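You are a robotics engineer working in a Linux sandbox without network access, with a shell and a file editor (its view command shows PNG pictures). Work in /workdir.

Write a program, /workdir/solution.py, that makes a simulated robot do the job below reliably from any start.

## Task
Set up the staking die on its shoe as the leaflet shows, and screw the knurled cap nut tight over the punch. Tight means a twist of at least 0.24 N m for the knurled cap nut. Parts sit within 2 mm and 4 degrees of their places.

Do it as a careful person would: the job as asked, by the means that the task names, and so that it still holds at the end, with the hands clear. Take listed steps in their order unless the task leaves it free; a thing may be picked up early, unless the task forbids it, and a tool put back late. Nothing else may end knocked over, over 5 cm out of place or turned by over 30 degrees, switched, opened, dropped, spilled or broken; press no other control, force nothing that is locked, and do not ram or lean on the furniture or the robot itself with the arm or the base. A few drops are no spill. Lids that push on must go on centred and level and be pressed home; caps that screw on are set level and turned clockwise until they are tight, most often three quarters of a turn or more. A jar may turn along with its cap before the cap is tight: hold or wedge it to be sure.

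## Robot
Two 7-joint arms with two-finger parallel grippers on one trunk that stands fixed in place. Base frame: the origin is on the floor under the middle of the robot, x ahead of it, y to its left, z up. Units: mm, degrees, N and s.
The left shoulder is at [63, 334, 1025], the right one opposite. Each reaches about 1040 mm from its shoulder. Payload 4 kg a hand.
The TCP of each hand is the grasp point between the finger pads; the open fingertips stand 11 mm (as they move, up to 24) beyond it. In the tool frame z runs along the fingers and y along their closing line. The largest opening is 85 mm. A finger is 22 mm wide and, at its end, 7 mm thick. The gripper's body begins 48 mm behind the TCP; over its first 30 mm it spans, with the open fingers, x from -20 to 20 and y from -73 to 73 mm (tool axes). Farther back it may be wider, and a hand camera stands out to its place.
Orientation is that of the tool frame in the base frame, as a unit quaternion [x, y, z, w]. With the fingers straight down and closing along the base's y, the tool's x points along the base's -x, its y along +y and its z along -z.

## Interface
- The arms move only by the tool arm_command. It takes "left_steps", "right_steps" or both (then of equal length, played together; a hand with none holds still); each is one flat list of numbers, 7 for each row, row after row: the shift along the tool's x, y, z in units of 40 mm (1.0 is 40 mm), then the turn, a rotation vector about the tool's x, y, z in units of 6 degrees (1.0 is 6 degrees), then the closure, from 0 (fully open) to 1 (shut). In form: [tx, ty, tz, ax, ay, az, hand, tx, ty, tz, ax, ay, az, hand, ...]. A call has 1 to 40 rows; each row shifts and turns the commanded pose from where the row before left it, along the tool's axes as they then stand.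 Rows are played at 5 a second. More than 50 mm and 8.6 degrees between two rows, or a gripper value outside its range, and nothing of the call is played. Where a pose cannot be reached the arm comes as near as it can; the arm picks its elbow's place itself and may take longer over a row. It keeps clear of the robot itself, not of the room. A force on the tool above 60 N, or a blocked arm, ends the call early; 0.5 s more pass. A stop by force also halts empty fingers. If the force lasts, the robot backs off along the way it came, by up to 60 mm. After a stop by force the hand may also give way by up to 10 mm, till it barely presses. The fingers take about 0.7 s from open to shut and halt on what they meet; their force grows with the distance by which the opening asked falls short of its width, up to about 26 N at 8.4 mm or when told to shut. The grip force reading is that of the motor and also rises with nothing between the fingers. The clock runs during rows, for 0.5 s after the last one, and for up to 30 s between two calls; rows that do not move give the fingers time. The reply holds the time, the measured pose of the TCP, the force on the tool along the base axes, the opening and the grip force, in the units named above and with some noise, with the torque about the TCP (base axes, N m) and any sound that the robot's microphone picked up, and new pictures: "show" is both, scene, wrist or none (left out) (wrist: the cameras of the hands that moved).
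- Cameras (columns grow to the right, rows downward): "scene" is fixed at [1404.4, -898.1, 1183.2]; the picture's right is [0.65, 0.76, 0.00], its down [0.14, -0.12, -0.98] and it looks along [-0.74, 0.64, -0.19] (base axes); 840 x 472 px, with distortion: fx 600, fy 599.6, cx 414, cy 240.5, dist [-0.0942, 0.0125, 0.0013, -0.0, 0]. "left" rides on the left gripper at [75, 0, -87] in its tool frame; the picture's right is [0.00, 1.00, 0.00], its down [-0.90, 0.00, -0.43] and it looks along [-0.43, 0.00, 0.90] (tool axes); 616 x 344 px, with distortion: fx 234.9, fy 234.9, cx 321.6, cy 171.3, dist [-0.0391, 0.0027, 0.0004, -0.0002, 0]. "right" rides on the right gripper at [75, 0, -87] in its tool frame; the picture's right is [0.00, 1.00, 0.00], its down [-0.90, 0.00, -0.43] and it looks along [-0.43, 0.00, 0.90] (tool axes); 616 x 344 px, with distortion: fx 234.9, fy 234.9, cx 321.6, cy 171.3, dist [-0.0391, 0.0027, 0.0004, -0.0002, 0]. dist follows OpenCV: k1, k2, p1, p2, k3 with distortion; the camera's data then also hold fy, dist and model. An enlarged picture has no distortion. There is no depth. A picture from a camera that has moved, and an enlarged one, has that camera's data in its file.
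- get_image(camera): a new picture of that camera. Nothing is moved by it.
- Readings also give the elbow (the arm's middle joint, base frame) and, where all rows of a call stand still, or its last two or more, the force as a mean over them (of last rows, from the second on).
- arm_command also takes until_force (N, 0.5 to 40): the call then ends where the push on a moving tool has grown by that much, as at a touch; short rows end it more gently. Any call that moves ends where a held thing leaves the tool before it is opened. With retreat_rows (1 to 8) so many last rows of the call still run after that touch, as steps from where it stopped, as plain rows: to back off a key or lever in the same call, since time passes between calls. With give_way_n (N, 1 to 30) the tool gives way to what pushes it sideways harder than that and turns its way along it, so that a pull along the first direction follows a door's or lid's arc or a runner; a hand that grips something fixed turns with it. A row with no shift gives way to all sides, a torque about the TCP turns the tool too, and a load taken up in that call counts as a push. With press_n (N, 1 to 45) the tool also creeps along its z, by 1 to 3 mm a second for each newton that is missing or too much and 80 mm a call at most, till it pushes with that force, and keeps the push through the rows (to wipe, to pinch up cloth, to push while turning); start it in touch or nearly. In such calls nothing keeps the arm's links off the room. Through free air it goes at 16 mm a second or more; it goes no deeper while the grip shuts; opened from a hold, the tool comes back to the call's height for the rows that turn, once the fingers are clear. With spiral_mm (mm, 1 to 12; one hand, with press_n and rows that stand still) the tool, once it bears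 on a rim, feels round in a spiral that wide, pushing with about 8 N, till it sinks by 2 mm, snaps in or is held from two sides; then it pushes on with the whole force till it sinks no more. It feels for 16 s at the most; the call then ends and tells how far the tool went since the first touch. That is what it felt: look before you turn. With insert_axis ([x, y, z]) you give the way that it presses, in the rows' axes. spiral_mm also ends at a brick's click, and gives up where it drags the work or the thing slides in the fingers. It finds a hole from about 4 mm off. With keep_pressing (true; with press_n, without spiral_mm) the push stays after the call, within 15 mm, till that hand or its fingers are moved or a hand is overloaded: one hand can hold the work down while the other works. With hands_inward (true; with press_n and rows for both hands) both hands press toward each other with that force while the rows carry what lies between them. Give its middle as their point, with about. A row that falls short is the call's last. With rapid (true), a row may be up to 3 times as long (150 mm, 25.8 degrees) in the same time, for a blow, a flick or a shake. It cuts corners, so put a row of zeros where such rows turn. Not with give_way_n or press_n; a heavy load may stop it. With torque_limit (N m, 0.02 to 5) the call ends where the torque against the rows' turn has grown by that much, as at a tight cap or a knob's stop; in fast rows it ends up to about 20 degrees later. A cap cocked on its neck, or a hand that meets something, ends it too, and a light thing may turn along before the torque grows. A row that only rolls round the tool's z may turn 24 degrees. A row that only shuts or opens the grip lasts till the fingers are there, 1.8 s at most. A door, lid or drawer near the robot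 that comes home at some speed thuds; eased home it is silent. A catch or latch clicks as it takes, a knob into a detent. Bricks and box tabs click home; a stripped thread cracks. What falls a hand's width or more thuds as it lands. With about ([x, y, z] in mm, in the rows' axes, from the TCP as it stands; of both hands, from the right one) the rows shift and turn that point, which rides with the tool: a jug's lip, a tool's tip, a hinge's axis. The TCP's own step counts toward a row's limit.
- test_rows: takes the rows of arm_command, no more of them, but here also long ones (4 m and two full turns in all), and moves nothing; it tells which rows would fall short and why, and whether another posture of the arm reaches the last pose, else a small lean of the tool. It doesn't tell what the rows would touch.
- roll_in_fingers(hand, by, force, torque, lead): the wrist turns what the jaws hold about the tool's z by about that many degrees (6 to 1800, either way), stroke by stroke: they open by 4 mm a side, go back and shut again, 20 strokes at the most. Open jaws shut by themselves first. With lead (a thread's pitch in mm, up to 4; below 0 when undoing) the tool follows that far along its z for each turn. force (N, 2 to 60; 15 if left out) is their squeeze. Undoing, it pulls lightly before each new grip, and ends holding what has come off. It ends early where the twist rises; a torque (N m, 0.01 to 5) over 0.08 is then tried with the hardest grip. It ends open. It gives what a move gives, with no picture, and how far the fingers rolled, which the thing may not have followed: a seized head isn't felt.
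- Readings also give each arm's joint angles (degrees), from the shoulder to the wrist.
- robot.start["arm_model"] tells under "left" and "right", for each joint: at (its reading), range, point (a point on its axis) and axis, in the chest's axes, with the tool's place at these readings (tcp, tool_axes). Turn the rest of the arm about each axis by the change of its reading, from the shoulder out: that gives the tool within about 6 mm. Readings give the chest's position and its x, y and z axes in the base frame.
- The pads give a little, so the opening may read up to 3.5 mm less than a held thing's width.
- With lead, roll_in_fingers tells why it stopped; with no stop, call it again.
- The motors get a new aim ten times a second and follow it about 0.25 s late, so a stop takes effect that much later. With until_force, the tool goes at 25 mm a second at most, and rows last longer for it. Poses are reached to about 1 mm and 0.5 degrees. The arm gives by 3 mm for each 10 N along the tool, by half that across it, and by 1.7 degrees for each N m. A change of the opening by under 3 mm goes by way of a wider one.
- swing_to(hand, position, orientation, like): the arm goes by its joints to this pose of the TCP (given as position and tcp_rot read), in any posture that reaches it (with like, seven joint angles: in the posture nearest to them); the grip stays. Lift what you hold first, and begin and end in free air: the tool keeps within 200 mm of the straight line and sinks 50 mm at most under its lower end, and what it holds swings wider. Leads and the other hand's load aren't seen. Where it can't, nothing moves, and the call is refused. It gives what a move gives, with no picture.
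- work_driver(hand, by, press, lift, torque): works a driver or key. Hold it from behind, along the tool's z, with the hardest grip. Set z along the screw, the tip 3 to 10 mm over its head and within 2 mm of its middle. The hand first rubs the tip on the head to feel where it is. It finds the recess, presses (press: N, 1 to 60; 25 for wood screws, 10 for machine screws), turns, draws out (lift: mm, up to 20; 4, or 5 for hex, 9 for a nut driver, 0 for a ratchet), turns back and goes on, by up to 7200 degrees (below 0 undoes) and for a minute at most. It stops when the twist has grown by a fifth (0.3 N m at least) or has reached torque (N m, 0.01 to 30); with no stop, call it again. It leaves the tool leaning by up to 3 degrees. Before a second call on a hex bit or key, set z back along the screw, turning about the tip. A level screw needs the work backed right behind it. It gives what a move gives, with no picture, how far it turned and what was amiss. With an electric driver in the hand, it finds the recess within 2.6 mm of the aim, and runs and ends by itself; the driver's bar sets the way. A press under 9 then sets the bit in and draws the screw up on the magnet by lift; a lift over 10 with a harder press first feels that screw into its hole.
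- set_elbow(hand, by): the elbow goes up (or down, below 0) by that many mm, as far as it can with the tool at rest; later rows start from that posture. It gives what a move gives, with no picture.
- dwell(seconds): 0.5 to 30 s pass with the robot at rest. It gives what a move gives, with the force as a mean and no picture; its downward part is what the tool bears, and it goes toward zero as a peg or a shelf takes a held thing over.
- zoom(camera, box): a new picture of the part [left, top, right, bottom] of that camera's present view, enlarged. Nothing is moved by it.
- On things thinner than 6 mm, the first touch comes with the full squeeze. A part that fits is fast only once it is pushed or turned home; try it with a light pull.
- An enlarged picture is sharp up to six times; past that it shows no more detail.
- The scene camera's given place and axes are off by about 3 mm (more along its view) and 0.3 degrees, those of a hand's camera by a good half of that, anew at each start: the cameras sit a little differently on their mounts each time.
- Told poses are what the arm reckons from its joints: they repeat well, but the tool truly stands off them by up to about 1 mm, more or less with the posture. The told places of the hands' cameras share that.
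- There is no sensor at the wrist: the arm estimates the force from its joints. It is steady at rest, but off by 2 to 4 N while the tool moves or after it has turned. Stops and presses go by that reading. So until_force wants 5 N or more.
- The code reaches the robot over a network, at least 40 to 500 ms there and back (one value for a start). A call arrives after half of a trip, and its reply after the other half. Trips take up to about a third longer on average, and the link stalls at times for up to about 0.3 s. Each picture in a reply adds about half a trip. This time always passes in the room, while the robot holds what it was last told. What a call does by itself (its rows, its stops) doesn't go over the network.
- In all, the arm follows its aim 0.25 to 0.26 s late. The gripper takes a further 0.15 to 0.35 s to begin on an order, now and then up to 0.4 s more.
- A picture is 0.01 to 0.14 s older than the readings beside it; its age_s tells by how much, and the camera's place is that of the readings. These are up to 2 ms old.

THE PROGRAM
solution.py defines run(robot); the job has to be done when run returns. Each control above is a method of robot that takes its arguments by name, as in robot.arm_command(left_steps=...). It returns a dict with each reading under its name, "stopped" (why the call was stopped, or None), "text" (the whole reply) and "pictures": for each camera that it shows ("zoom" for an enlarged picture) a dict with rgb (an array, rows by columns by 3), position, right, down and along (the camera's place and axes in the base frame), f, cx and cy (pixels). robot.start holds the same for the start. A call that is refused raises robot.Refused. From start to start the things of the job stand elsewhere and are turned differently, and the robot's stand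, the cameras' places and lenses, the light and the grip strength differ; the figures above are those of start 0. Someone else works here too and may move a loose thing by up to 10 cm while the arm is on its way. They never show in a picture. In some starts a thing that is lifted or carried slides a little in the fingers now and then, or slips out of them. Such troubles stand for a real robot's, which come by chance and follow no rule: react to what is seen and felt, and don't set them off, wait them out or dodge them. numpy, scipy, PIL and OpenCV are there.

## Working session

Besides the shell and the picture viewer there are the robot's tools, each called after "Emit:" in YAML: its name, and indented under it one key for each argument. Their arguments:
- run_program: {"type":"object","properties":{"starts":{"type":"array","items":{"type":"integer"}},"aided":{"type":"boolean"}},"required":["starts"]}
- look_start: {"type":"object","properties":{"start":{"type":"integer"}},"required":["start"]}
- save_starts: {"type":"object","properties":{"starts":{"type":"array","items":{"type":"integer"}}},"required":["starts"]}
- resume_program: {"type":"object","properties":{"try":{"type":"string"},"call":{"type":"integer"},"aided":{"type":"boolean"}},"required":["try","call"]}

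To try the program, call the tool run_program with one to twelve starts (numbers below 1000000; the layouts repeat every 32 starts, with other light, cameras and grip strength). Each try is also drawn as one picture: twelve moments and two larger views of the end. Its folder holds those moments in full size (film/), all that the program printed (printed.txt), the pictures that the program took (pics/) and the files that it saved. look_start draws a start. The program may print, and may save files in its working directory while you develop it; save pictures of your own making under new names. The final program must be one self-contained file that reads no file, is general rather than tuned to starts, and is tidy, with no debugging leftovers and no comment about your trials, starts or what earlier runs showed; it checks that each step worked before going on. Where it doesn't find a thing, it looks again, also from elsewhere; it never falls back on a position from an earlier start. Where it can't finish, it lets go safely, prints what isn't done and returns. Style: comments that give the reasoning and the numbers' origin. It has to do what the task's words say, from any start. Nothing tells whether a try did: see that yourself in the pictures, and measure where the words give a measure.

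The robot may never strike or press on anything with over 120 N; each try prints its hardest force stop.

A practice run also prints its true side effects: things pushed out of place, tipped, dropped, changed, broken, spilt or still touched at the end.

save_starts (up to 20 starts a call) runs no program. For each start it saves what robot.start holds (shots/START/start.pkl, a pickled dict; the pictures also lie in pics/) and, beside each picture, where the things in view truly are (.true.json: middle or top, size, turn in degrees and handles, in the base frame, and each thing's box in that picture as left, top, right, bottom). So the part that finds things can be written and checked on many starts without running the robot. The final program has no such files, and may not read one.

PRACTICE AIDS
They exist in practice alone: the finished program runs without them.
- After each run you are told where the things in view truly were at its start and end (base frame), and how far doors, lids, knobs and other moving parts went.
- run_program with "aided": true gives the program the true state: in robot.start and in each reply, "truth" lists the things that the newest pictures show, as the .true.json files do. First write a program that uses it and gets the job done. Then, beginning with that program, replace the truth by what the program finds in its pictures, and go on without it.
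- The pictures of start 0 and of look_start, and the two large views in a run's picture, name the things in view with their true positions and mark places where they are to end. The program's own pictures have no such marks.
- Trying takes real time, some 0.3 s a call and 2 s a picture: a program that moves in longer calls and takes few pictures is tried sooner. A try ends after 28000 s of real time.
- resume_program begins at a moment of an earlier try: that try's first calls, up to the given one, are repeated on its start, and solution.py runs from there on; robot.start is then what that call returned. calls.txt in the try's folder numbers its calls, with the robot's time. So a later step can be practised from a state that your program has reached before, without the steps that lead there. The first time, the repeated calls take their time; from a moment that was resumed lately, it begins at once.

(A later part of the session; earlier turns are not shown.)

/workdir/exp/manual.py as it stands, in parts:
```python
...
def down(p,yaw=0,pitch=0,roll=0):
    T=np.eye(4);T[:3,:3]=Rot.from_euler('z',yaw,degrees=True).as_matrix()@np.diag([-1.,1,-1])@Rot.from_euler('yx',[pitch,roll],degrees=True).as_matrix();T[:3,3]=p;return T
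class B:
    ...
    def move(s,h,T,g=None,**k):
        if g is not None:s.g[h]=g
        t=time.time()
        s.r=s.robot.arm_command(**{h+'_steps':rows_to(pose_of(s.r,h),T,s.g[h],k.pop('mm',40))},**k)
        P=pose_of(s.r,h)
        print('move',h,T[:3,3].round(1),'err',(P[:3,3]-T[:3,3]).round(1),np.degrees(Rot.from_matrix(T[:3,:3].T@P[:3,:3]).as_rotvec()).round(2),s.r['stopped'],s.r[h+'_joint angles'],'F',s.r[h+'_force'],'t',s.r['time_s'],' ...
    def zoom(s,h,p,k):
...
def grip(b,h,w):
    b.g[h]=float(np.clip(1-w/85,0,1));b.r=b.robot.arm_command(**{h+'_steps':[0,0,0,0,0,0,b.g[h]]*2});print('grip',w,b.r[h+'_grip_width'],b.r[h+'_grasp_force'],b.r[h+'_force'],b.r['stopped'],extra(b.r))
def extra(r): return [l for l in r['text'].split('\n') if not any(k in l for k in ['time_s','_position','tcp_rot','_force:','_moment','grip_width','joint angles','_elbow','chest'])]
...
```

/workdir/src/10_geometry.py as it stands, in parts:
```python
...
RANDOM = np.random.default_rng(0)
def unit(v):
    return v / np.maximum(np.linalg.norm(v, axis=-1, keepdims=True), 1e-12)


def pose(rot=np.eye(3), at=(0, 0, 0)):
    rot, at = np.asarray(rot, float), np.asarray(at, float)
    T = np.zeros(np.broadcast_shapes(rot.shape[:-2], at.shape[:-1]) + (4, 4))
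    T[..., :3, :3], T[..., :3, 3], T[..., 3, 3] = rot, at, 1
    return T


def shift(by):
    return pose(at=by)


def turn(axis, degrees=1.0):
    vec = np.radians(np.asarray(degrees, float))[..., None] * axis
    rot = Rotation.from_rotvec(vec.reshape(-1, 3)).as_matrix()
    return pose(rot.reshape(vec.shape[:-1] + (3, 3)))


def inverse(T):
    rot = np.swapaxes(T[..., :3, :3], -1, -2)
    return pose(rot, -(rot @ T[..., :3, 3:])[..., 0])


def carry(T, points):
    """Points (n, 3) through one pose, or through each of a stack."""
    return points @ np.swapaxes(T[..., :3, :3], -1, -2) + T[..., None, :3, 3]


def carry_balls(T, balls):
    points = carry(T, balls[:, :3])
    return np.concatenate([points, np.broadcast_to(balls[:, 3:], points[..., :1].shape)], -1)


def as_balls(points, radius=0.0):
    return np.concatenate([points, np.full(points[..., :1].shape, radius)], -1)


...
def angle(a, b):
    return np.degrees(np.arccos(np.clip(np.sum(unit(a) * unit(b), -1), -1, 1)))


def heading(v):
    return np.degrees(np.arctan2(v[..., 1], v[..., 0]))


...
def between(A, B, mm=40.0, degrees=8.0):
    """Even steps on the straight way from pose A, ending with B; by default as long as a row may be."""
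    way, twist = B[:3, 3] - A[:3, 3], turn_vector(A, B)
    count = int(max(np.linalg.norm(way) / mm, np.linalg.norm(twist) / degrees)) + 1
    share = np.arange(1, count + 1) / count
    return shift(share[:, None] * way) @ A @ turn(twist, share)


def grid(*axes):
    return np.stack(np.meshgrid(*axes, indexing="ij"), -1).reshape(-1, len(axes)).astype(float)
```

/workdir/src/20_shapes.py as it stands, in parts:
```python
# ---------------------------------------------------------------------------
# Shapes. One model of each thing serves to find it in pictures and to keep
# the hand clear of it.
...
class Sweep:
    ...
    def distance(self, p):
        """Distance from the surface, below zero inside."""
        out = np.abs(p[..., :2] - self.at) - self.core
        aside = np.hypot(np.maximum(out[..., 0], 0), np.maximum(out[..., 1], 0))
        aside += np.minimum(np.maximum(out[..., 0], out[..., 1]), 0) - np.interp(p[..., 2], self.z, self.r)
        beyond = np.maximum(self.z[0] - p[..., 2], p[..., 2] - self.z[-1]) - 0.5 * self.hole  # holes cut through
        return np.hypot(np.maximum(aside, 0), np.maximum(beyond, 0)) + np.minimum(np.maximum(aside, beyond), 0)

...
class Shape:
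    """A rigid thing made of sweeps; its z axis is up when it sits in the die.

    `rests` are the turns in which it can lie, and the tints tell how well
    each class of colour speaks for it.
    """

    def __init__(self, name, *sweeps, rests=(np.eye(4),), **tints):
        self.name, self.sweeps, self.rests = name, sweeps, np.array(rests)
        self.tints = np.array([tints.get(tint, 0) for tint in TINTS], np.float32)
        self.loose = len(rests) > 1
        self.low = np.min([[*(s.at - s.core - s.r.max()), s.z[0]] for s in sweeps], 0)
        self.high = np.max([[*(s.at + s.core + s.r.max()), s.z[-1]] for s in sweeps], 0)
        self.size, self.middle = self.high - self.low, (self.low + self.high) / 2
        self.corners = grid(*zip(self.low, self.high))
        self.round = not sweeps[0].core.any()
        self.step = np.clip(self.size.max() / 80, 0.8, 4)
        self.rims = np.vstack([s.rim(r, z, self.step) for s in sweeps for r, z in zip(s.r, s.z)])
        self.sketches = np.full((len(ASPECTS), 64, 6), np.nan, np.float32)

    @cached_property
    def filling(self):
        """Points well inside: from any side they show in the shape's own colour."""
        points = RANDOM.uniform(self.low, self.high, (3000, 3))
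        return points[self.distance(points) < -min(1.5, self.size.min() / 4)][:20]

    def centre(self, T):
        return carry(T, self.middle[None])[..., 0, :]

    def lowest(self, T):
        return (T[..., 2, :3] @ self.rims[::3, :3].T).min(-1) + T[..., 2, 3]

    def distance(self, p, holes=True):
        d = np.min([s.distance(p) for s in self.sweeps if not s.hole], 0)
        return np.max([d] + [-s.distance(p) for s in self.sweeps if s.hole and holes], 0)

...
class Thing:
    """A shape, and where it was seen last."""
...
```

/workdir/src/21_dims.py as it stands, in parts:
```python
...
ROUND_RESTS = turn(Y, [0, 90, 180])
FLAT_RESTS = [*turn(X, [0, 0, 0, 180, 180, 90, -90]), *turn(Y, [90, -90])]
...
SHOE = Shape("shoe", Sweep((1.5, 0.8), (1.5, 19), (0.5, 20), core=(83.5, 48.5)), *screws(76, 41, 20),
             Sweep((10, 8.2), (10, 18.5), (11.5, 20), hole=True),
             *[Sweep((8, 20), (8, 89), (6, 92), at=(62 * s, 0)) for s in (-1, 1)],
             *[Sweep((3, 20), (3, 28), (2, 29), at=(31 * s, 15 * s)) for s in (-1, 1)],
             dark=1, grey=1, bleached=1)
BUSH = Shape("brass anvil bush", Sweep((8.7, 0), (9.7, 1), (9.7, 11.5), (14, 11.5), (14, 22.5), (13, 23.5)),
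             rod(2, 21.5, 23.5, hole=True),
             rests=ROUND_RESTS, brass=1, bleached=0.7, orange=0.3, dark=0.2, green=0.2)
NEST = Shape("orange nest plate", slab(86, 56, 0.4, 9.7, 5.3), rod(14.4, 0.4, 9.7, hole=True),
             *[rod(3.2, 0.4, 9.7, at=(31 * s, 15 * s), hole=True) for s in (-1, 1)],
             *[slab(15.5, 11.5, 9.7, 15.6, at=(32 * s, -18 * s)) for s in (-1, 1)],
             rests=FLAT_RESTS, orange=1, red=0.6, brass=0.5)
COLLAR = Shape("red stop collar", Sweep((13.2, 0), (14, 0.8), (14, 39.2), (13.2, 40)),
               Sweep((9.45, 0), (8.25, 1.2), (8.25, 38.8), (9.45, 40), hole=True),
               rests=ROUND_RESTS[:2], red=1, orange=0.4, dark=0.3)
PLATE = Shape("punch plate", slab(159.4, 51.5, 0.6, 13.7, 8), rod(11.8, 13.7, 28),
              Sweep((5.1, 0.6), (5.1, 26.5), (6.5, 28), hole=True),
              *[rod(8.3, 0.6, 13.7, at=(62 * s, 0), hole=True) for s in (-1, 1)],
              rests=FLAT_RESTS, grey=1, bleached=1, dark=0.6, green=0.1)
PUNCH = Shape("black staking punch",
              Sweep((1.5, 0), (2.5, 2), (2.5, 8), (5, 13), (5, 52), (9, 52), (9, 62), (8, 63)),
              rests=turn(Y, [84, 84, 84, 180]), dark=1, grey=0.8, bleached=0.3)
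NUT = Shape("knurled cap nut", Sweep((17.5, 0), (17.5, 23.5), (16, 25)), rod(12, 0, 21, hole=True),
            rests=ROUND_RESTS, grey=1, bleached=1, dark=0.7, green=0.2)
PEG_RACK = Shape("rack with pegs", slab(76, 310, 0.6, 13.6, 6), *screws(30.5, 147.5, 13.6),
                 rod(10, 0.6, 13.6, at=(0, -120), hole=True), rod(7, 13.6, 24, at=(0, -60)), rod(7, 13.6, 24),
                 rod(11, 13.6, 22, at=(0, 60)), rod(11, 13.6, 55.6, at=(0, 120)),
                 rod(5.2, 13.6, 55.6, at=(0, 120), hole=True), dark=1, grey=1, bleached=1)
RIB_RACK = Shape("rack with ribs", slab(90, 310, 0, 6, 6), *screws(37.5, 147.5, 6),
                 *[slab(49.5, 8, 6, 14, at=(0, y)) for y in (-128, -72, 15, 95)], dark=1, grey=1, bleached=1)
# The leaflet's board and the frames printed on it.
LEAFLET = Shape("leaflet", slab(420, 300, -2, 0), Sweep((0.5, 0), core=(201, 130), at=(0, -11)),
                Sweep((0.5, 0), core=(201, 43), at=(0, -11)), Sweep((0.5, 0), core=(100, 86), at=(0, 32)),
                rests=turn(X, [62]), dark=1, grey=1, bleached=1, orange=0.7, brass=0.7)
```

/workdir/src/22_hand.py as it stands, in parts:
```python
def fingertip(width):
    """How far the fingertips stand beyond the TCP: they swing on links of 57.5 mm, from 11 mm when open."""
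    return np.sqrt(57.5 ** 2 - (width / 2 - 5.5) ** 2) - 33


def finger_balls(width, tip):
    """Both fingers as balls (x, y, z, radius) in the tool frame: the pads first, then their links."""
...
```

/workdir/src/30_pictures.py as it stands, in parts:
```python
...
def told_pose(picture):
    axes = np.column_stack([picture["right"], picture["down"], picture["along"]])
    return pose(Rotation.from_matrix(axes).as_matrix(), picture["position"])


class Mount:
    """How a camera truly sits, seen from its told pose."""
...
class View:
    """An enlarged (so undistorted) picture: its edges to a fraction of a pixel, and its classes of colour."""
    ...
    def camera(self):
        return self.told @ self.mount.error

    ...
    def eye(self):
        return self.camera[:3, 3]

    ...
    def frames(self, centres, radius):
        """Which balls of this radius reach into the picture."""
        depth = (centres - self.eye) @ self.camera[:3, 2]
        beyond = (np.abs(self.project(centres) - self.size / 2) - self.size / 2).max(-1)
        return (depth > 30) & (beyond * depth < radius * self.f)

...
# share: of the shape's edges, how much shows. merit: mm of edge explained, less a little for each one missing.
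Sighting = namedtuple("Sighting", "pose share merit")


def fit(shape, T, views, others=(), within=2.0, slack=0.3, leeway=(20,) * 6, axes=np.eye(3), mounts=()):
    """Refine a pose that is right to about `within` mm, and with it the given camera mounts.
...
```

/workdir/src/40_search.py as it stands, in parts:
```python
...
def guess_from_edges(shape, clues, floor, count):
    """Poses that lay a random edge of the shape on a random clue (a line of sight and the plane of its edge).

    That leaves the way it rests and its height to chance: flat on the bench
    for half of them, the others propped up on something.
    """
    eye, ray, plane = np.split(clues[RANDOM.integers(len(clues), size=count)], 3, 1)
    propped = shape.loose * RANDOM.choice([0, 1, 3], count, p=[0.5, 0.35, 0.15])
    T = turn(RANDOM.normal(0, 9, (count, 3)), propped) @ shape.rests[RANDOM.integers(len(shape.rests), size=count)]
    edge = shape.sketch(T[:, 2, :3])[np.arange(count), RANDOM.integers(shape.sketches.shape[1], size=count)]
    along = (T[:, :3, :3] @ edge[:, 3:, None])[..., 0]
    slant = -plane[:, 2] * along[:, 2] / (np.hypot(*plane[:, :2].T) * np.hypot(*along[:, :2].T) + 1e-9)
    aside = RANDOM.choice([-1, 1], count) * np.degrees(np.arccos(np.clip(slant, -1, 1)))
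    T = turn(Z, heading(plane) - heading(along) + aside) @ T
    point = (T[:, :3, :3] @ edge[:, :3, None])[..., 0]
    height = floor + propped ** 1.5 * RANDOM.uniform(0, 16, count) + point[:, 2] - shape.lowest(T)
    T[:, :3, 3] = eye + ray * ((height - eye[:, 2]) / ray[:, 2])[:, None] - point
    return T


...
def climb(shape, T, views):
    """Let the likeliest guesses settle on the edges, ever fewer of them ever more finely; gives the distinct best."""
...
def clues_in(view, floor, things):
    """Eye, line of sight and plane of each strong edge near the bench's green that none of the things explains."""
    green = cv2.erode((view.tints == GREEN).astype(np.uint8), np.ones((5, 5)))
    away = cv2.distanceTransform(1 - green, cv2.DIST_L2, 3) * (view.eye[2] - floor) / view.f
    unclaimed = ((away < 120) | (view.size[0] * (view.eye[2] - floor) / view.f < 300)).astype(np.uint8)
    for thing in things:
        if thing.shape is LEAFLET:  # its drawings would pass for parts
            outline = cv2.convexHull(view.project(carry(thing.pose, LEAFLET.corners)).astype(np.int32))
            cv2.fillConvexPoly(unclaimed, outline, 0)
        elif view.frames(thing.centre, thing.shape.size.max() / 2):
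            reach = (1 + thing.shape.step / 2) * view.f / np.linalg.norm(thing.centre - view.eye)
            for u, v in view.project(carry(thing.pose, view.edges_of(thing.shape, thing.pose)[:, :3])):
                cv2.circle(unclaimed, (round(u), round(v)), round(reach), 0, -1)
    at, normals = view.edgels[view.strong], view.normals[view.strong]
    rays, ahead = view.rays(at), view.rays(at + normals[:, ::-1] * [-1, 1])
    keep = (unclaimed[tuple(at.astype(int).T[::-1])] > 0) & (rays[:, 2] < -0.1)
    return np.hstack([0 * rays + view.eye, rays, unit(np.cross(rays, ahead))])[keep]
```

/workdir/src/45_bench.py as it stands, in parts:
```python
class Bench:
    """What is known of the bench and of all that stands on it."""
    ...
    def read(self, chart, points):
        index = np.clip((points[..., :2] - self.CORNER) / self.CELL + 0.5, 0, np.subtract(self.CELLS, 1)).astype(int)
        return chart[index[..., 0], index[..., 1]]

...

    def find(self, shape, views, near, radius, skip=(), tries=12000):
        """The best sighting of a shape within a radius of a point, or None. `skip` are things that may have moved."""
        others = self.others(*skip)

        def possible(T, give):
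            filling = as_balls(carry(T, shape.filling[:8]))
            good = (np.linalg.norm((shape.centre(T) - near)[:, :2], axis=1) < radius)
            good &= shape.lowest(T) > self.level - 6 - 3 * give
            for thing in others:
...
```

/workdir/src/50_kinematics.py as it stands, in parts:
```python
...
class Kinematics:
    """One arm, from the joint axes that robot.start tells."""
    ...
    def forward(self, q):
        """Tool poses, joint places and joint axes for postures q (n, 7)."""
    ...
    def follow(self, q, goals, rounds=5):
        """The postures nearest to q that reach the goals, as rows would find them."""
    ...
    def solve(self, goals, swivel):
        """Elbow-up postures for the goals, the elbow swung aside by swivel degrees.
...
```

```bash
cd /workdir && python3 - <<'EOF'
s=open('/workdir/src/40_search.py').read()
s=s.replace('''            cv2.fillConvexPoly(unclaimed, outline, 0)
''','''            cv2.polylines(cv2.fillConvexPoly(unclaimed, outline, 0), [outline], True, 0, 12)
''')
s=s.replace("height = floor + propped ** 1.5","height = RANDOM.normal(floor, 0.5 if shape.loose else 6, count) + propped ** 1.5")
s=s.replace(''' * RANDOM.uniform(0, 16, count) + point[:, 2] - shape.lowest(T)
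''',''' * RANDOM.uniform(0, 16, count)
    height += point[:, 2] - shape.lowest(T)
''')
open('/workdir/src/40_search.py','w').write(s)
s=open('/workdir/src/45_bench.py').read()
i=s.index("    def find(self")
s=s[:i]+'''    def find(self, shape, views, near, radius, skip=(), rounds=3):
        """The best sighting of a shape within a radius of a point. `skip` are things that may have moved."""
        others = self.others(*skip)

        def possible(T, give):
            filling = as_balls(carry(T, shape.filling[:8]))
            good = np.linalg.norm((shape.centre(T) - near)[:, :2], axis=1) < radius
            good &= shape.lowest(T) > self.level - give - (6 if shape.loose else 25)
            for thing in others:
                good[good] = thing.room(filling[good].reshape(-1, 4)).reshape(-1, 8).mean(1) > -give
            return good

        clues = np.vstack([clues_in(view, self.level, others) for view in views])
        aside = np.linalg.norm(np.cross(near - clues[:, :3], unit(clues[:, 3:6])), axis=1)
        clues = clues[aside < radius + shape.size.max() / 2]
        sightings = [Sighting(None, 0.0, -np.inf)]
        for _ in range(rounds if len(clues) > 10 else 0):
            guesses = guess_from_edges(shape, clues, self.level, min(4000 + 2 * len(clues), 16000))
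            guesses = guesses[possible(guesses, 3)]
            if not len(guesses):
                continue
            poses, scores = climb(shape, guesses, views)
            scores *= possible(poses, 1)
            for T in poses[scores > 0.7 * scores.max()][:4 if shape.loose else 2]:
                framing = [view for view in views if view.frames(shape.centre(T), shape.size.max() / 3)]
                leeway = (20,) * 6 if shape.loose else LEVEL
                sightings.append(fit(shape, T, framing, others, 1 + shape.step / 2, leeway=leeway))
            if max(sighting.share for sighting in sightings) > 0.85 * shape.usual:
                break
        best = max(sighting.share for sighting in sightings)
        return max((s for s in sightings if s.share >= 0.75 * best), key=lambda s: s.merit)


'''
open('/workdir/src/45_bench.py','w').write(s)
s=open('/workdir/src/30_pictures.py').read()
s=s.replace('''"pose share merit")
''','''"pose share merit")
LEVEL = (0.05, 0.05, 20, 20, 20, 20)  # leeway of a thing that stands flat
''')
open('/workdir/src/30_pictures.py','w').write(s)
s=open('/workdir/src/20_shapes.py').read()
s=s.replace("rests=(np.eye(4),), **tints):","usual, rests=(np.eye(4),), **tints):").replace("self.name, self.sweeps, self.rests = name, sweeps, np.array(rests)","self.name, self.sweeps, self.usual, self.rests = name, sweeps, usual, np.array(rests)")
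s=s.replace('''    `rests` are the turns in which it can lie, and the tints tell how well
    each class of colour speaks for it.
''','''    `usual` is the share of its edges that pictures usually show, `rests` are
    the turns in which it can lie, and the tints tell how well each class of
    colour speaks for it.
''')
s=s.replace('''    def centre(self, T):''','''    @cached_property
    def balls(self):
        return as_balls(self.rims[::len(self.rims) // 80, :3])

    def centre(self, T):''',1)
open('/workdir/src/20_shapes.py','w').write(s)
s=open('/workdir/src/21_dims.py').read()
s=s.replace("             dark=1, grey=1, bleached=1)\nBUSH","             usual=0.5, dark=1, grey=1, bleached=1)\nBUSH")
s=s.replace("rests=ROUND_RESTS, brass","usual=0.35, rests=ROUND_RESTS, brass").replace("rests=FLAT_RESTS","usual=0.65, rests=FLAT_RESTS").replace("rests=ROUND_RESTS[:2]","usual=0.4, rests=ROUND_RESTS[:2]").replace("rests=turn(Y, [84","usual=0.4, rests=turn(Y, [84").replace("            rests=ROUND_RESTS, grey","            usual=0.4, rests=ROUND_RESTS, grey")
s=s.replace("hole=True), dark=1, grey=1, bleached=1)","hole=True),\n                 usual=0.65, dark=1, grey=1, bleached=1)").replace("95)], dark=1","95)],\n                 usual=0.5, dark=1").replace("rests=turn(X, [62])","usual=0.6, rests=turn(X, [62])")
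open('/workdir/src/21_dims.py','w').write(s)
s=open('/workdir/src/50_kinematics.py').read()
s=s.rstrip('\n')+'''

    def balls(self, q):
        """Upper arm, forearm and wrist as balls, for postures (n, 7)."""
        joints = self.forward(q)[1]
        shoulder, elbow, wrist = (joints[:, None, i] for i in (1, 3, 5))
        share = np.linspace(0.3, 1, 5)[:, None]
        return as_balls(np.hstack([shoulder + share * (elbow - shoulder), elbow + share * (wrist - elbow)]), 68.0)


'''
open('/workdir/src/50_kinematics.py','w').write(s)
EOF
cat > src/60_arm.py <<'EOF'
# ---------------------------------------------------------------------------
# Moving an arm
# ---------------------------------------------------------------------------

class Mishap(Exception):
    """A step went wrong in a way that a new look and a new try may mend."""


class Stuck(Exception):
    """The job can't go on."""


LENS = shift([75, 0, -87])  # the hand camera's place in the tool frame
CAMERA = LENS @ turn(Y, -25.5) @ turn(Z, 90)
SIGHT = LENS @ turn(Y, -14)  # its z runs through the part of the picture that the fingers leave free
TRUNK = np.vstack([grid([0], [0], np.arange(760, 1700, 60), [50]), grid([63], [-334, 334], [800, 880, 960], [60])])


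class Arm:
    """One arm with its hand and camera."""

    def __init__(self, robot, side, bench):
        self.robot, self.side, self.bench = robot, side, bench
        self.kinematics, self.mount = Kinematics(robot.start, side), Mount()
        self.outward = np.sign(self.kinematics.shoulder[1])
        self.other = None
        self.closure = 0.0
        self.load = None  # a Thing in the fingers
        self.held = None  # its pose in the tool frame
        self.note(robot.start)

    def note(self, reply):
        def reading(name):
            return np.array(reply[f"{self.side}_{name}"], float)

        self.pose = pose(Rotation.from_quat(reading("tcp_rot")).as_matrix(), reading("position"))
        self.joints, self.width = reading("joint angles"), reading("grip_width")
        self.force, self.moment, self.squeeze = reading("force"), reading("moment"), reading("grasp_force")

    def after(self, reply):
        """Take in the reply to a move. True if it ended at a touch or a twist that was asked for."""
        width = self.width
        self.note(reply)
        why = reply["stopped"] or ""
        if self.load:
            self.load.pose = self.pose @ self.held
            if "left the tool" in why or self.width < 0.5 * width:
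                name, self.load = self.load.shape.name, None
                raise Mishap(f"the {name} slipped out of the fingers")
        if why and "asked" not in why:
            raise Mishap(why)
        return bool(why)

    def play(self, poses, **options):
        """Go through the poses, one row each. True if a touch ended it."""
        for first in range(0, len(poses), 40):
            path = np.concatenate([[self.pose], poses[first:first + 40]])
            steps = inverse(path[:-1]) @ path[1:]
            twists = Rotation.from_matrix(steps[:, :3, :3]).as_rotvec(degrees=True)
            rows = np.column_stack([steps[:, :3, 3] / 40, twists / 6, np.full(len(steps), self.closure)])
            if self.after(self.robot.arm_command(**{f"{self.side}_steps": rows.ravel().tolist()}, **options)):
                return True
        return False

    def line(self, goal, mm=35.0, **options):
        return self.play(between(self.pose, goal, mm), **options)

    def creep(self, goal, mm=3.0, force=10):
        """Feel the way to a pose; gives how far short it ends.

        The force is only an estimate and now and then tells of a touch where
        there is none, so a touch counts once a second go gets no further.
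        """
        short = np.inf
        for _ in range(6):
            touched = self.line(goal, mm, until_force=force)
            before, short = short, np.linalg.norm((goal - self.pose)[:3, 3])
            if not touched or short < 1.5 or short > before - 1 or self.force @ unit((self.pose - goal)[:3, 3]) > force:
                break
        return short

    def grip(self, width):
        self.closure = float(np.clip(1 - width / 85, 0, 1))
        self.play([self.pose] * 2)

    def zoom(self, box):
        picture = self.robot.zoom(camera=self.side, box=[float(edge) for edge in box])["pictures"]["zoom"]
        fingers = finger_balls(self.width, fingertip(self.width)) + [0, 0, 0, 0.7]
        return View(picture, self.mount, carry_balls(self.pose, fingers))

    def picture(self, points, margin):
        """An enlarged view of the points with a margin (mm) round them."""
        lens = self.robot.start["pictures"][self.side]
        size = np.array(lens["rgb"].shape[1::-1])
        local = carry(inverse(self.pose @ CAMERA), points)
        depth = np.maximum(local[:, 2:], 30)
        flat = np.vstack([(local[:, :2] - margin) / depth, (local[:, :2] + margin) / depth])
        pixels = np.clip(flat * lens["f"] + [lens["cx"], lens["cy"]], 0, size)
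        half = size * max((np.ptp(pixels, axis=0) / size).max(), 1 / 6) / 2
        middle = np.clip((pixels.min(0) + pixels.max(0)) / 2, half, size - half)
        return self.zoom([*(middle - half), *(middle + half)])

    def hand_balls(self):
        load = [carry_balls(self.held, self.load.shape.balls)] if self.load else []
        return np.vstack([finger_balls(self.width, fingertip(self.width)), BODY_BALLS, *load])

    def balls(self, q):
        hand = carry_balls(self.kinematics.forward(q)[0], self.hand_balls())
        return np.hstack([hand, self.kinematics.balls(q)])

    def room(self, q):
        """For each posture: how far arm, hand and load stay from the room and from the rest of the robot."""
        if self.kinematics.room(q).min() < 0:
            return np.full(len(q), -np.inf)
        balls = self.balls(q)
        robot = np.vstack([TRUNK, self.other.balls(self.other.joints[None])[0, PAD_BALLS::2]])
        outer = balls[:, PAD_BALLS:, None]
        gaps = np.linalg.norm(outer[..., :3] - robot[:, :3], axis=-1) - outer[..., 3] - robot[:, 3]
        return np.minimum(self.bench.room(balls, [self.load]), gaps.min((1, 2)) - 10)

    def stances(self, poses, *then):
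        """The best posture for each pose from which the poses in `then` are reached too, and its cost."""
        swivels = np.tile([0, 18, -18, 36, -36], len(poses))
        q = self.kinematics.solve(np.repeat(poses, 5, 0), swivels)
        spare = self.kinematics.room(q)
        for goals in then:
            good = spare > 3
            reached = self.kinematics.follow(q[good], np.repeat(goals, 5, 0)[good])
            spare[good] = np.minimum(spare[good], self.kinematics.room(reached))
        good = spare > 3
        balls = np.hstack([self.kinematics.balls(q[good]) + [0, 0, 0, 20],
                           carry_balls(np.repeat(poses, 5, 0)[good], BODY_BALLS[-11:])])
        trunk = np.linalg.norm(balls[:, 2:, None, :3] - TRUNK[:, :3], axis=-1) - balls[:, 2:, 3:] - TRUNK[:, 3]
        good[good] = (self.bench.room(balls[:, :10]) > 15) & (trunk.min((1, 2)) > 35)
        cost = np.where(good, (swivels / 60) ** 2 + (np.maximum(35 - spare, 0) / 25) ** 2, np.inf).reshape(-1, 5)
        return q.reshape(-1, 5, 7)[np.arange(len(poses)), cost.argmin(1)], cost.min(1)

    def travel(self, goal, posture=None):
        """Go to a pose through free air: up no more than needed, across by the joints, and down."""
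        kinematics, start = self.kinematics, self.pose
        posture = self.stances(goal[None])[0][0] if posture is None else posture
        ends = [(start, self.joints), (goal, posture)]
        margins = [min(self.room(q[None])[0] - 1.5, 10) for _, q in ends]
        lowest = min(start[2, 3], goal[2, 3])
        for height, inward in grid(lowest + np.array([0, 25, 50, 75, 100, 130, 170, 220, 280, 350]), [0, 0.8]):
            tops, legs = [], []
            for T, q in ends:
                home = unit((kinematics.shoulder - T[:3, 3]) * [1, 1, 0])
                tops.append(shift(max(height - T[2, 3], 0) * (Z + inward * home)) @ T)
                path = between(T, tops[-1], 15)
                legs.append(kinematics.follow(np.tile(q, (len(path), 1)), path, 8))
            if any(self.room(leg).min() <= margin for leg, margin in zip(legs, margins)):
                continue
            path = between(*tops, 15, 5)
            straight = kinematics.follow(np.tile(legs[0][-1], (len(path), 1)), path, 8)
            if np.abs(straight[-1] - legs[1][-1]).max() < 12 and self.room(straight).min() > min(margins):
                corners = [start, *tops, goal]
                self.play(np.concatenate([between(A, B, 35) for A, B in zip(corners, corners[1:])]))
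                return
            swung = np.linspace(legs[0][-1], legs[1][-1], 30)
            sag = min(top[2, 3] for top in tops) - kinematics.forward(swung)[0][:, 2, 3].min()
            if self.room(swung).min() > 18 and sag < 40 and self.swing(*tops, legs[1][-1]):
                self.line(goal)
                return
        raise Mishap(f"the {self.side} arm found no clear way")

    def swing(self, start, goal, posture):
        if np.linalg.norm((start - self.pose)[:3, 3]) > 2:
            self.line(start)
        try:
            self.after(self.robot.swing_to(hand=self.side, position=goal[:3, 3].tolist(), like=posture.tolist(),
                                           orientation=Rotation.from_matrix(goal[:3, :3]).as_quat().tolist()))
        except self.robot.Refused:
            return False
        return True

    def park(self):
        """Wait in front of the own shoulder, higher than anything on the bench."""
        rest = shift([320, 370 * self.outward, 1110]) @ turn(Y, -10) @ turn(X, 180)
        if np.linalg.norm((rest - self.pose)[:3, 3]) > 20:
            self.travel(rest)


EOF
cat > src/70_grasps.py <<'EOF'
# ---------------------------------------------------------------------------
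# Choosing grasps
# ---------------------------------------------------------------------------

class Grips:
    """All ways to pinch a shape by one pair of faces.

    `frame` lies midway between the faces with its y along the closing line,
    and `half` is half their size along its x and z. `poses` holds the tool in
    the shape's frame, by lean and depth; `costs` grow as the pads cover less.
    """

    def __init__(self, shape, width, frame, half, cost=0.0, leans=np.arange(-180, 180, 7.5)):
        self.shape, self.width = shape, width
        tip = fingertip(width)
        lean, depth = grid(leans, [2.5, 4, 6, 9, 12]).T
        tools = turn(Y, lean + 180) @ shift(np.outer(depth - tip, Z))
        face = carry(inverse(tools), grid(np.linspace(-1, 1, 9) * half[0], [0], np.linspace(-1, 1, 9) * half[1]))
        covered = ((np.abs(face[..., 0]) < 11.5) & (face[..., 2] < tip)).mean(1)
        hand = carry_balls(frame @ tools, self.balls(0)[PAD_BALLS:])
        clear = (shape.distance(hand[..., :3], holes=False) - hand[..., 3]).min(1) > 1
        good = clear & (covered > 0.55)
        self.poses, self.costs = (frame @ tools)[good], (cost + 8 * (1 - covered) ** 2 + depth / 100)[good]

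    def balls(self, gap):
        """The hand, open by this much on each side but reaching as far as when it has shut."""
        return np.vstack([finger_balls(self.width + 2 * gap, fingertip(self.width)), BODY_BALLS])


def by_the_ends(shape, cost):
    return Grips(shape, shape.size[2], shift(shape.middle) @ turn(X, 90), (5, 5), cost, leans=[0])


# Off its middle, a plate's weight turns it in the fingers; hence the costs.
GRIPS = {
    BUSH: [Grips(BUSH, 28, shift([0, 0, 17.5]), (5, 5.5)), by_the_ends(BUSH, 2)],
    NEST: [Grips(NEST, 56, shift([x, 0, 5]), (11, 5), abs(x) / 10) for x in (0, -20, 20)]
    + [Grips(NEST, 10, shift([0, 21, 5]) @ turn(X, -90), (11, 6), 3)],
    COLLAR: [Grips(COLLAR, 28, shift([0, 0, z]), (5, 10)) for z in (28, 20)] + [by_the_ends(COLLAR, 2)],
    PLATE: [Grips(PLATE, 52, shift([x, 0, 7]), (11, 7), abs(x) / 10) for x in (0, -20, 20, -45, 45)]
    + [Grips(PLATE, 14, shift([x, 16, 7]) @ turn(X, -90), (11, 9), 4) for x in (-32, 32)],
    PUNCH: [Grips(PUNCH, 18, shift([0, 0, 57]), (4, 5)), Grips(PUNCH, 10, shift([0, 0, 37]), (4, 10), 1),
            by_the_ends(PUNCH, 5)],
    NUT: [Grips(NUT, 35.6, shift([0, 0, 15]), (6, 8)), by_the_ends(NUT, 2)],
}
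LEAST_GAP = 3.5  # between an open finger and the part


def twins(shape, T):
    """The poses in which the shape looks and fits as in T; for a round one, the first has its y level."""
    if not shape.round:
        return T @ turn(Z, [0, 180])
    turned = T @ turn(Z, heading(T[2, :3]) + np.arange(0, 360, 15))
    return np.concatenate([turned, turned @ shift(2 * shape.middle) @ turn(X, 180)]) if shape is COLLAR else turned


def backed_off(tools):
    """Where the hand stands before it reaches in and after it has let go."""
    return tools @ shift([0, 0, -45])


def price(arms, part, tools, balls, rise):
    """What it costs each arm to have its hand at each of the poses, and the postures: (arms, n) and (arms, n, 7).

    The hand must be clear there, on its way back along the fingers, and on
    its way up by `rise`.
    """
    bench = arms[0].bench
    room = (tools[:, 2, :3] @ balls[:, :3].T - balls[:, 3]).min(1) + tools[:, 2, 3] - bench.level
    room[tools[:, 2, 2] > 0.05] = -1
    for up, back in ((0, 0), (0, 12), (0, 28), (0, 45), (rise / 3, 0), (2 * rise / 3, 0), (rise, 0)):
        good = room > 1
        moved = shift(up * Z) @ tools[good] @ shift(-back * Z)
        room[good] = np.minimum(room[good], bench.room(carry_balls(moved, balls), [part]))
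    good = room > 1
    costs, postures = np.full((len(arms), len(tools)), np.inf), np.zeros((len(arms), len(tools), 7))
    for i, arm in enumerate(arms if good.any() else []):
        postures[i, good], costs[i, good] = arm.stances(tools[good], backed_off(tools[good]),
                                                        shift(rise * Z) @ tools[good])
    # The punch goes in best from a hand that lies nearly level: then its camera sees point and hole from the side.
    lean = angle(tools[:, :3, 2], -Z) - 70 * (part.shape is PUNCH and rise > LIFT)
    return costs + (lean / 45) ** 2 + 2.5 / np.maximum(room, 1) ** 1.5, postures


LIFT = 30  # how far a part is lifted before it is carried, and lowered on to the bench
Move = namedtuple("Move", "cost arm grips tool posture")


def prices(arms, part, T, rise):
    """price() for every grip on the part, were it at T: by pair of faces, then (arm, grip, twin)."""
    tables, places = [], twins(part.shape, T)
    for grips in GRIPS[part.shape]:
        tools = (places @ grips.poses[:, None]).reshape(-1, 4, 4)
        costs, postures = price(arms, part, tools, grips.balls(LEAST_GAP), rise)
        form = (len(arms), len(grips.poses), len(places))
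        tables.append((tools.reshape(*form[1:], 4, 4), costs.reshape(form), postures.reshape(*form, 7)))
    return tables


def best_move(arms, shape, picks, puts):
    """The cheapest grasp that serves both for picking up and for putting down, from two tables of prices()."""
    best = Move(np.inf, None, None, None, None)
    for grips, (tools, pick, first), (_, put, second) in zip(GRIPS[shape], picks, puts):
        for a, g in np.argwhere(np.isfinite(pick.min(2) + put.min(2))):
            way = np.abs(first[a, g, :, None] - second[a, g]).max(2)
            total = (pick[a, g, :, None] + put[a, g] + way / 250).min(1) + grips.costs[g]
            if total.min() < best.cost:
                best = Move(total.min(), arms[a], grips, tools[g, total.argmin()], first[a, g, total.argmin()])
    return best


EOF
cat > exp/t2.py <<'EOF'
exec(open('/workdir/exp/lib.py').read())
class R:pass
SH={s.name:s for s in [SHOE,LEAFLET,PEG_RACK,RIB_RACK,PLATE,NEST,COLLAR,BUSH,NUT,PUNCH]}
ST=[(BUSH,[0,0,8.5],20),(NEST,[0,0,20],20),(COLLAR,[62,0,20],80),(COLLAR,[-62,0,20],80),(PLATE,[0,0,60],40),(PUNCH,[0,0,42],55),(NUT,[0,0,84],25)]
for d in sorted(glob.glob('runs/0*_start3[2-5]?'),key=lambda d:d[-3:])[int(sys.argv[1]):int(sys.argv[2])]:
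    if d[-3:] in('321','327'):continue
    r=R();r.start=pickle.load(open('shots/%d/start.pkl'%(int(d[-3:])%32),'rb'))
    th=[Thing(SH[n],T) for n,T in pickle.load(open(d+'/things.pkl','rb'))];b=Bench(th[0].pose[2,3]);b.things=th
    arms=[Arm(r,s,b) for s in('left','right')];done=[];line=d[-3:];t=time.time()
    for sh,at,rise in ST:
        p=[x for x in th if x.shape is sh and x not in done][0];goal=th[0].pose@shift(at)
        a=prices(arms,p,p.pose,LIFT);c=prices(arms,p,goal,rise);m=best_move(arms,sh,a,c)
        if m.arm:
            G=inverse(p.pose)@m.tool;line+=' |%.1f %s l%.0f th%.0f'%(m.cost,m.arm.side[0],angle(m.tool[:3,2],-Z),angle(G[:3,2],-Z))
        else:line+=' |none %.1f %.1f'%(min(x[1].min() for x in a),min(x[1].min() for x in c))
        p.pose=goal;done.append(p)
    print(line,'t%.0f'%(time.time()-t))
EOF
export OMP_NUM_THREADS=1; python3 exp/t2.py 0 6 > /tmp/a & python3 exp/t2.py 6 12 >/tmp/b; wait; cat /tmp/a /tmp/b
```

```text
320 |1.5 l l6 th0 |none inf 0.8 |0.5 r l7 th8 |0.3 l l1 th0 |0.9 r l0 th0 |1.7 l l16 th68 |0.8 r l14 th7 t27
322 |1.6 r l2 th0 |2.3 l l12 th0 |0.3 r l0 th0 |3.4 l l38 th128 |1.1 l l0 th0 |none inf 0.5 |0.4 l l7 th8 t22
323 |1.7 l l19 th0 |3.1 l l0 th0 |0.4 l l1 th0 |5.0 l l34 th60 |1.1 l l3 th0 |3.3 r l17 th68 |0.5 l l1 th0 t13
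324 |1.9 r l7 th7 |4.0 l l7 th0 |0.4 r l8 th7 |1.5 l l30 th30 |0.8 l l3 th0 |2.3 r l2 th82 |3.3 r l40 th52 t20
325 |1.5 l l5 th0 |2.5 r l0 th0 |1.1 l l23 th22 |0.7 l l8 th7 |3.1 r l0 th0 |1.8 l l14 th68 |0.6 r l1 th7 t18
326 |1.6 r l4 th0 |2.5 l l1 th0 |0.4 l l0 th0 |3.1 l l30 th60 |0.6 l l2 th0 |2.6 r l9 th75 |0.9 l l15 th15 t21
328 |1.4 l l3 th0 |2.5 l l0 th0 |0.6 r l16 th15 |0.4 r l0 th0 |1.2 r l13 th0 |none inf 0.5 |0.5 r l1 th0 t26
329 |1.6 l l3 th0 |none inf 0.8 |0.3 l l0 th0 |0.3 r l1 th0 |5.8 l l22 th15 |none 0.2 0.5 |none 0.3 0.1 t24
330 |1.5 l l5 th0 |3.4 l l11 th0 |0.7 l l15 th15 |0.4 r l8 th7 |0.6 l l3 th0 |3.3 l l32 th52 |0.5 l l2 th0 t20
331 |1.7 l l10 th7 |3.4 l l1 th0 |0.4 r l0 th0 |0.4 r l9 th0 |1.0 l l7 th0 |2.7 r l15 th83 |0.4 l l0 th0 t26
```

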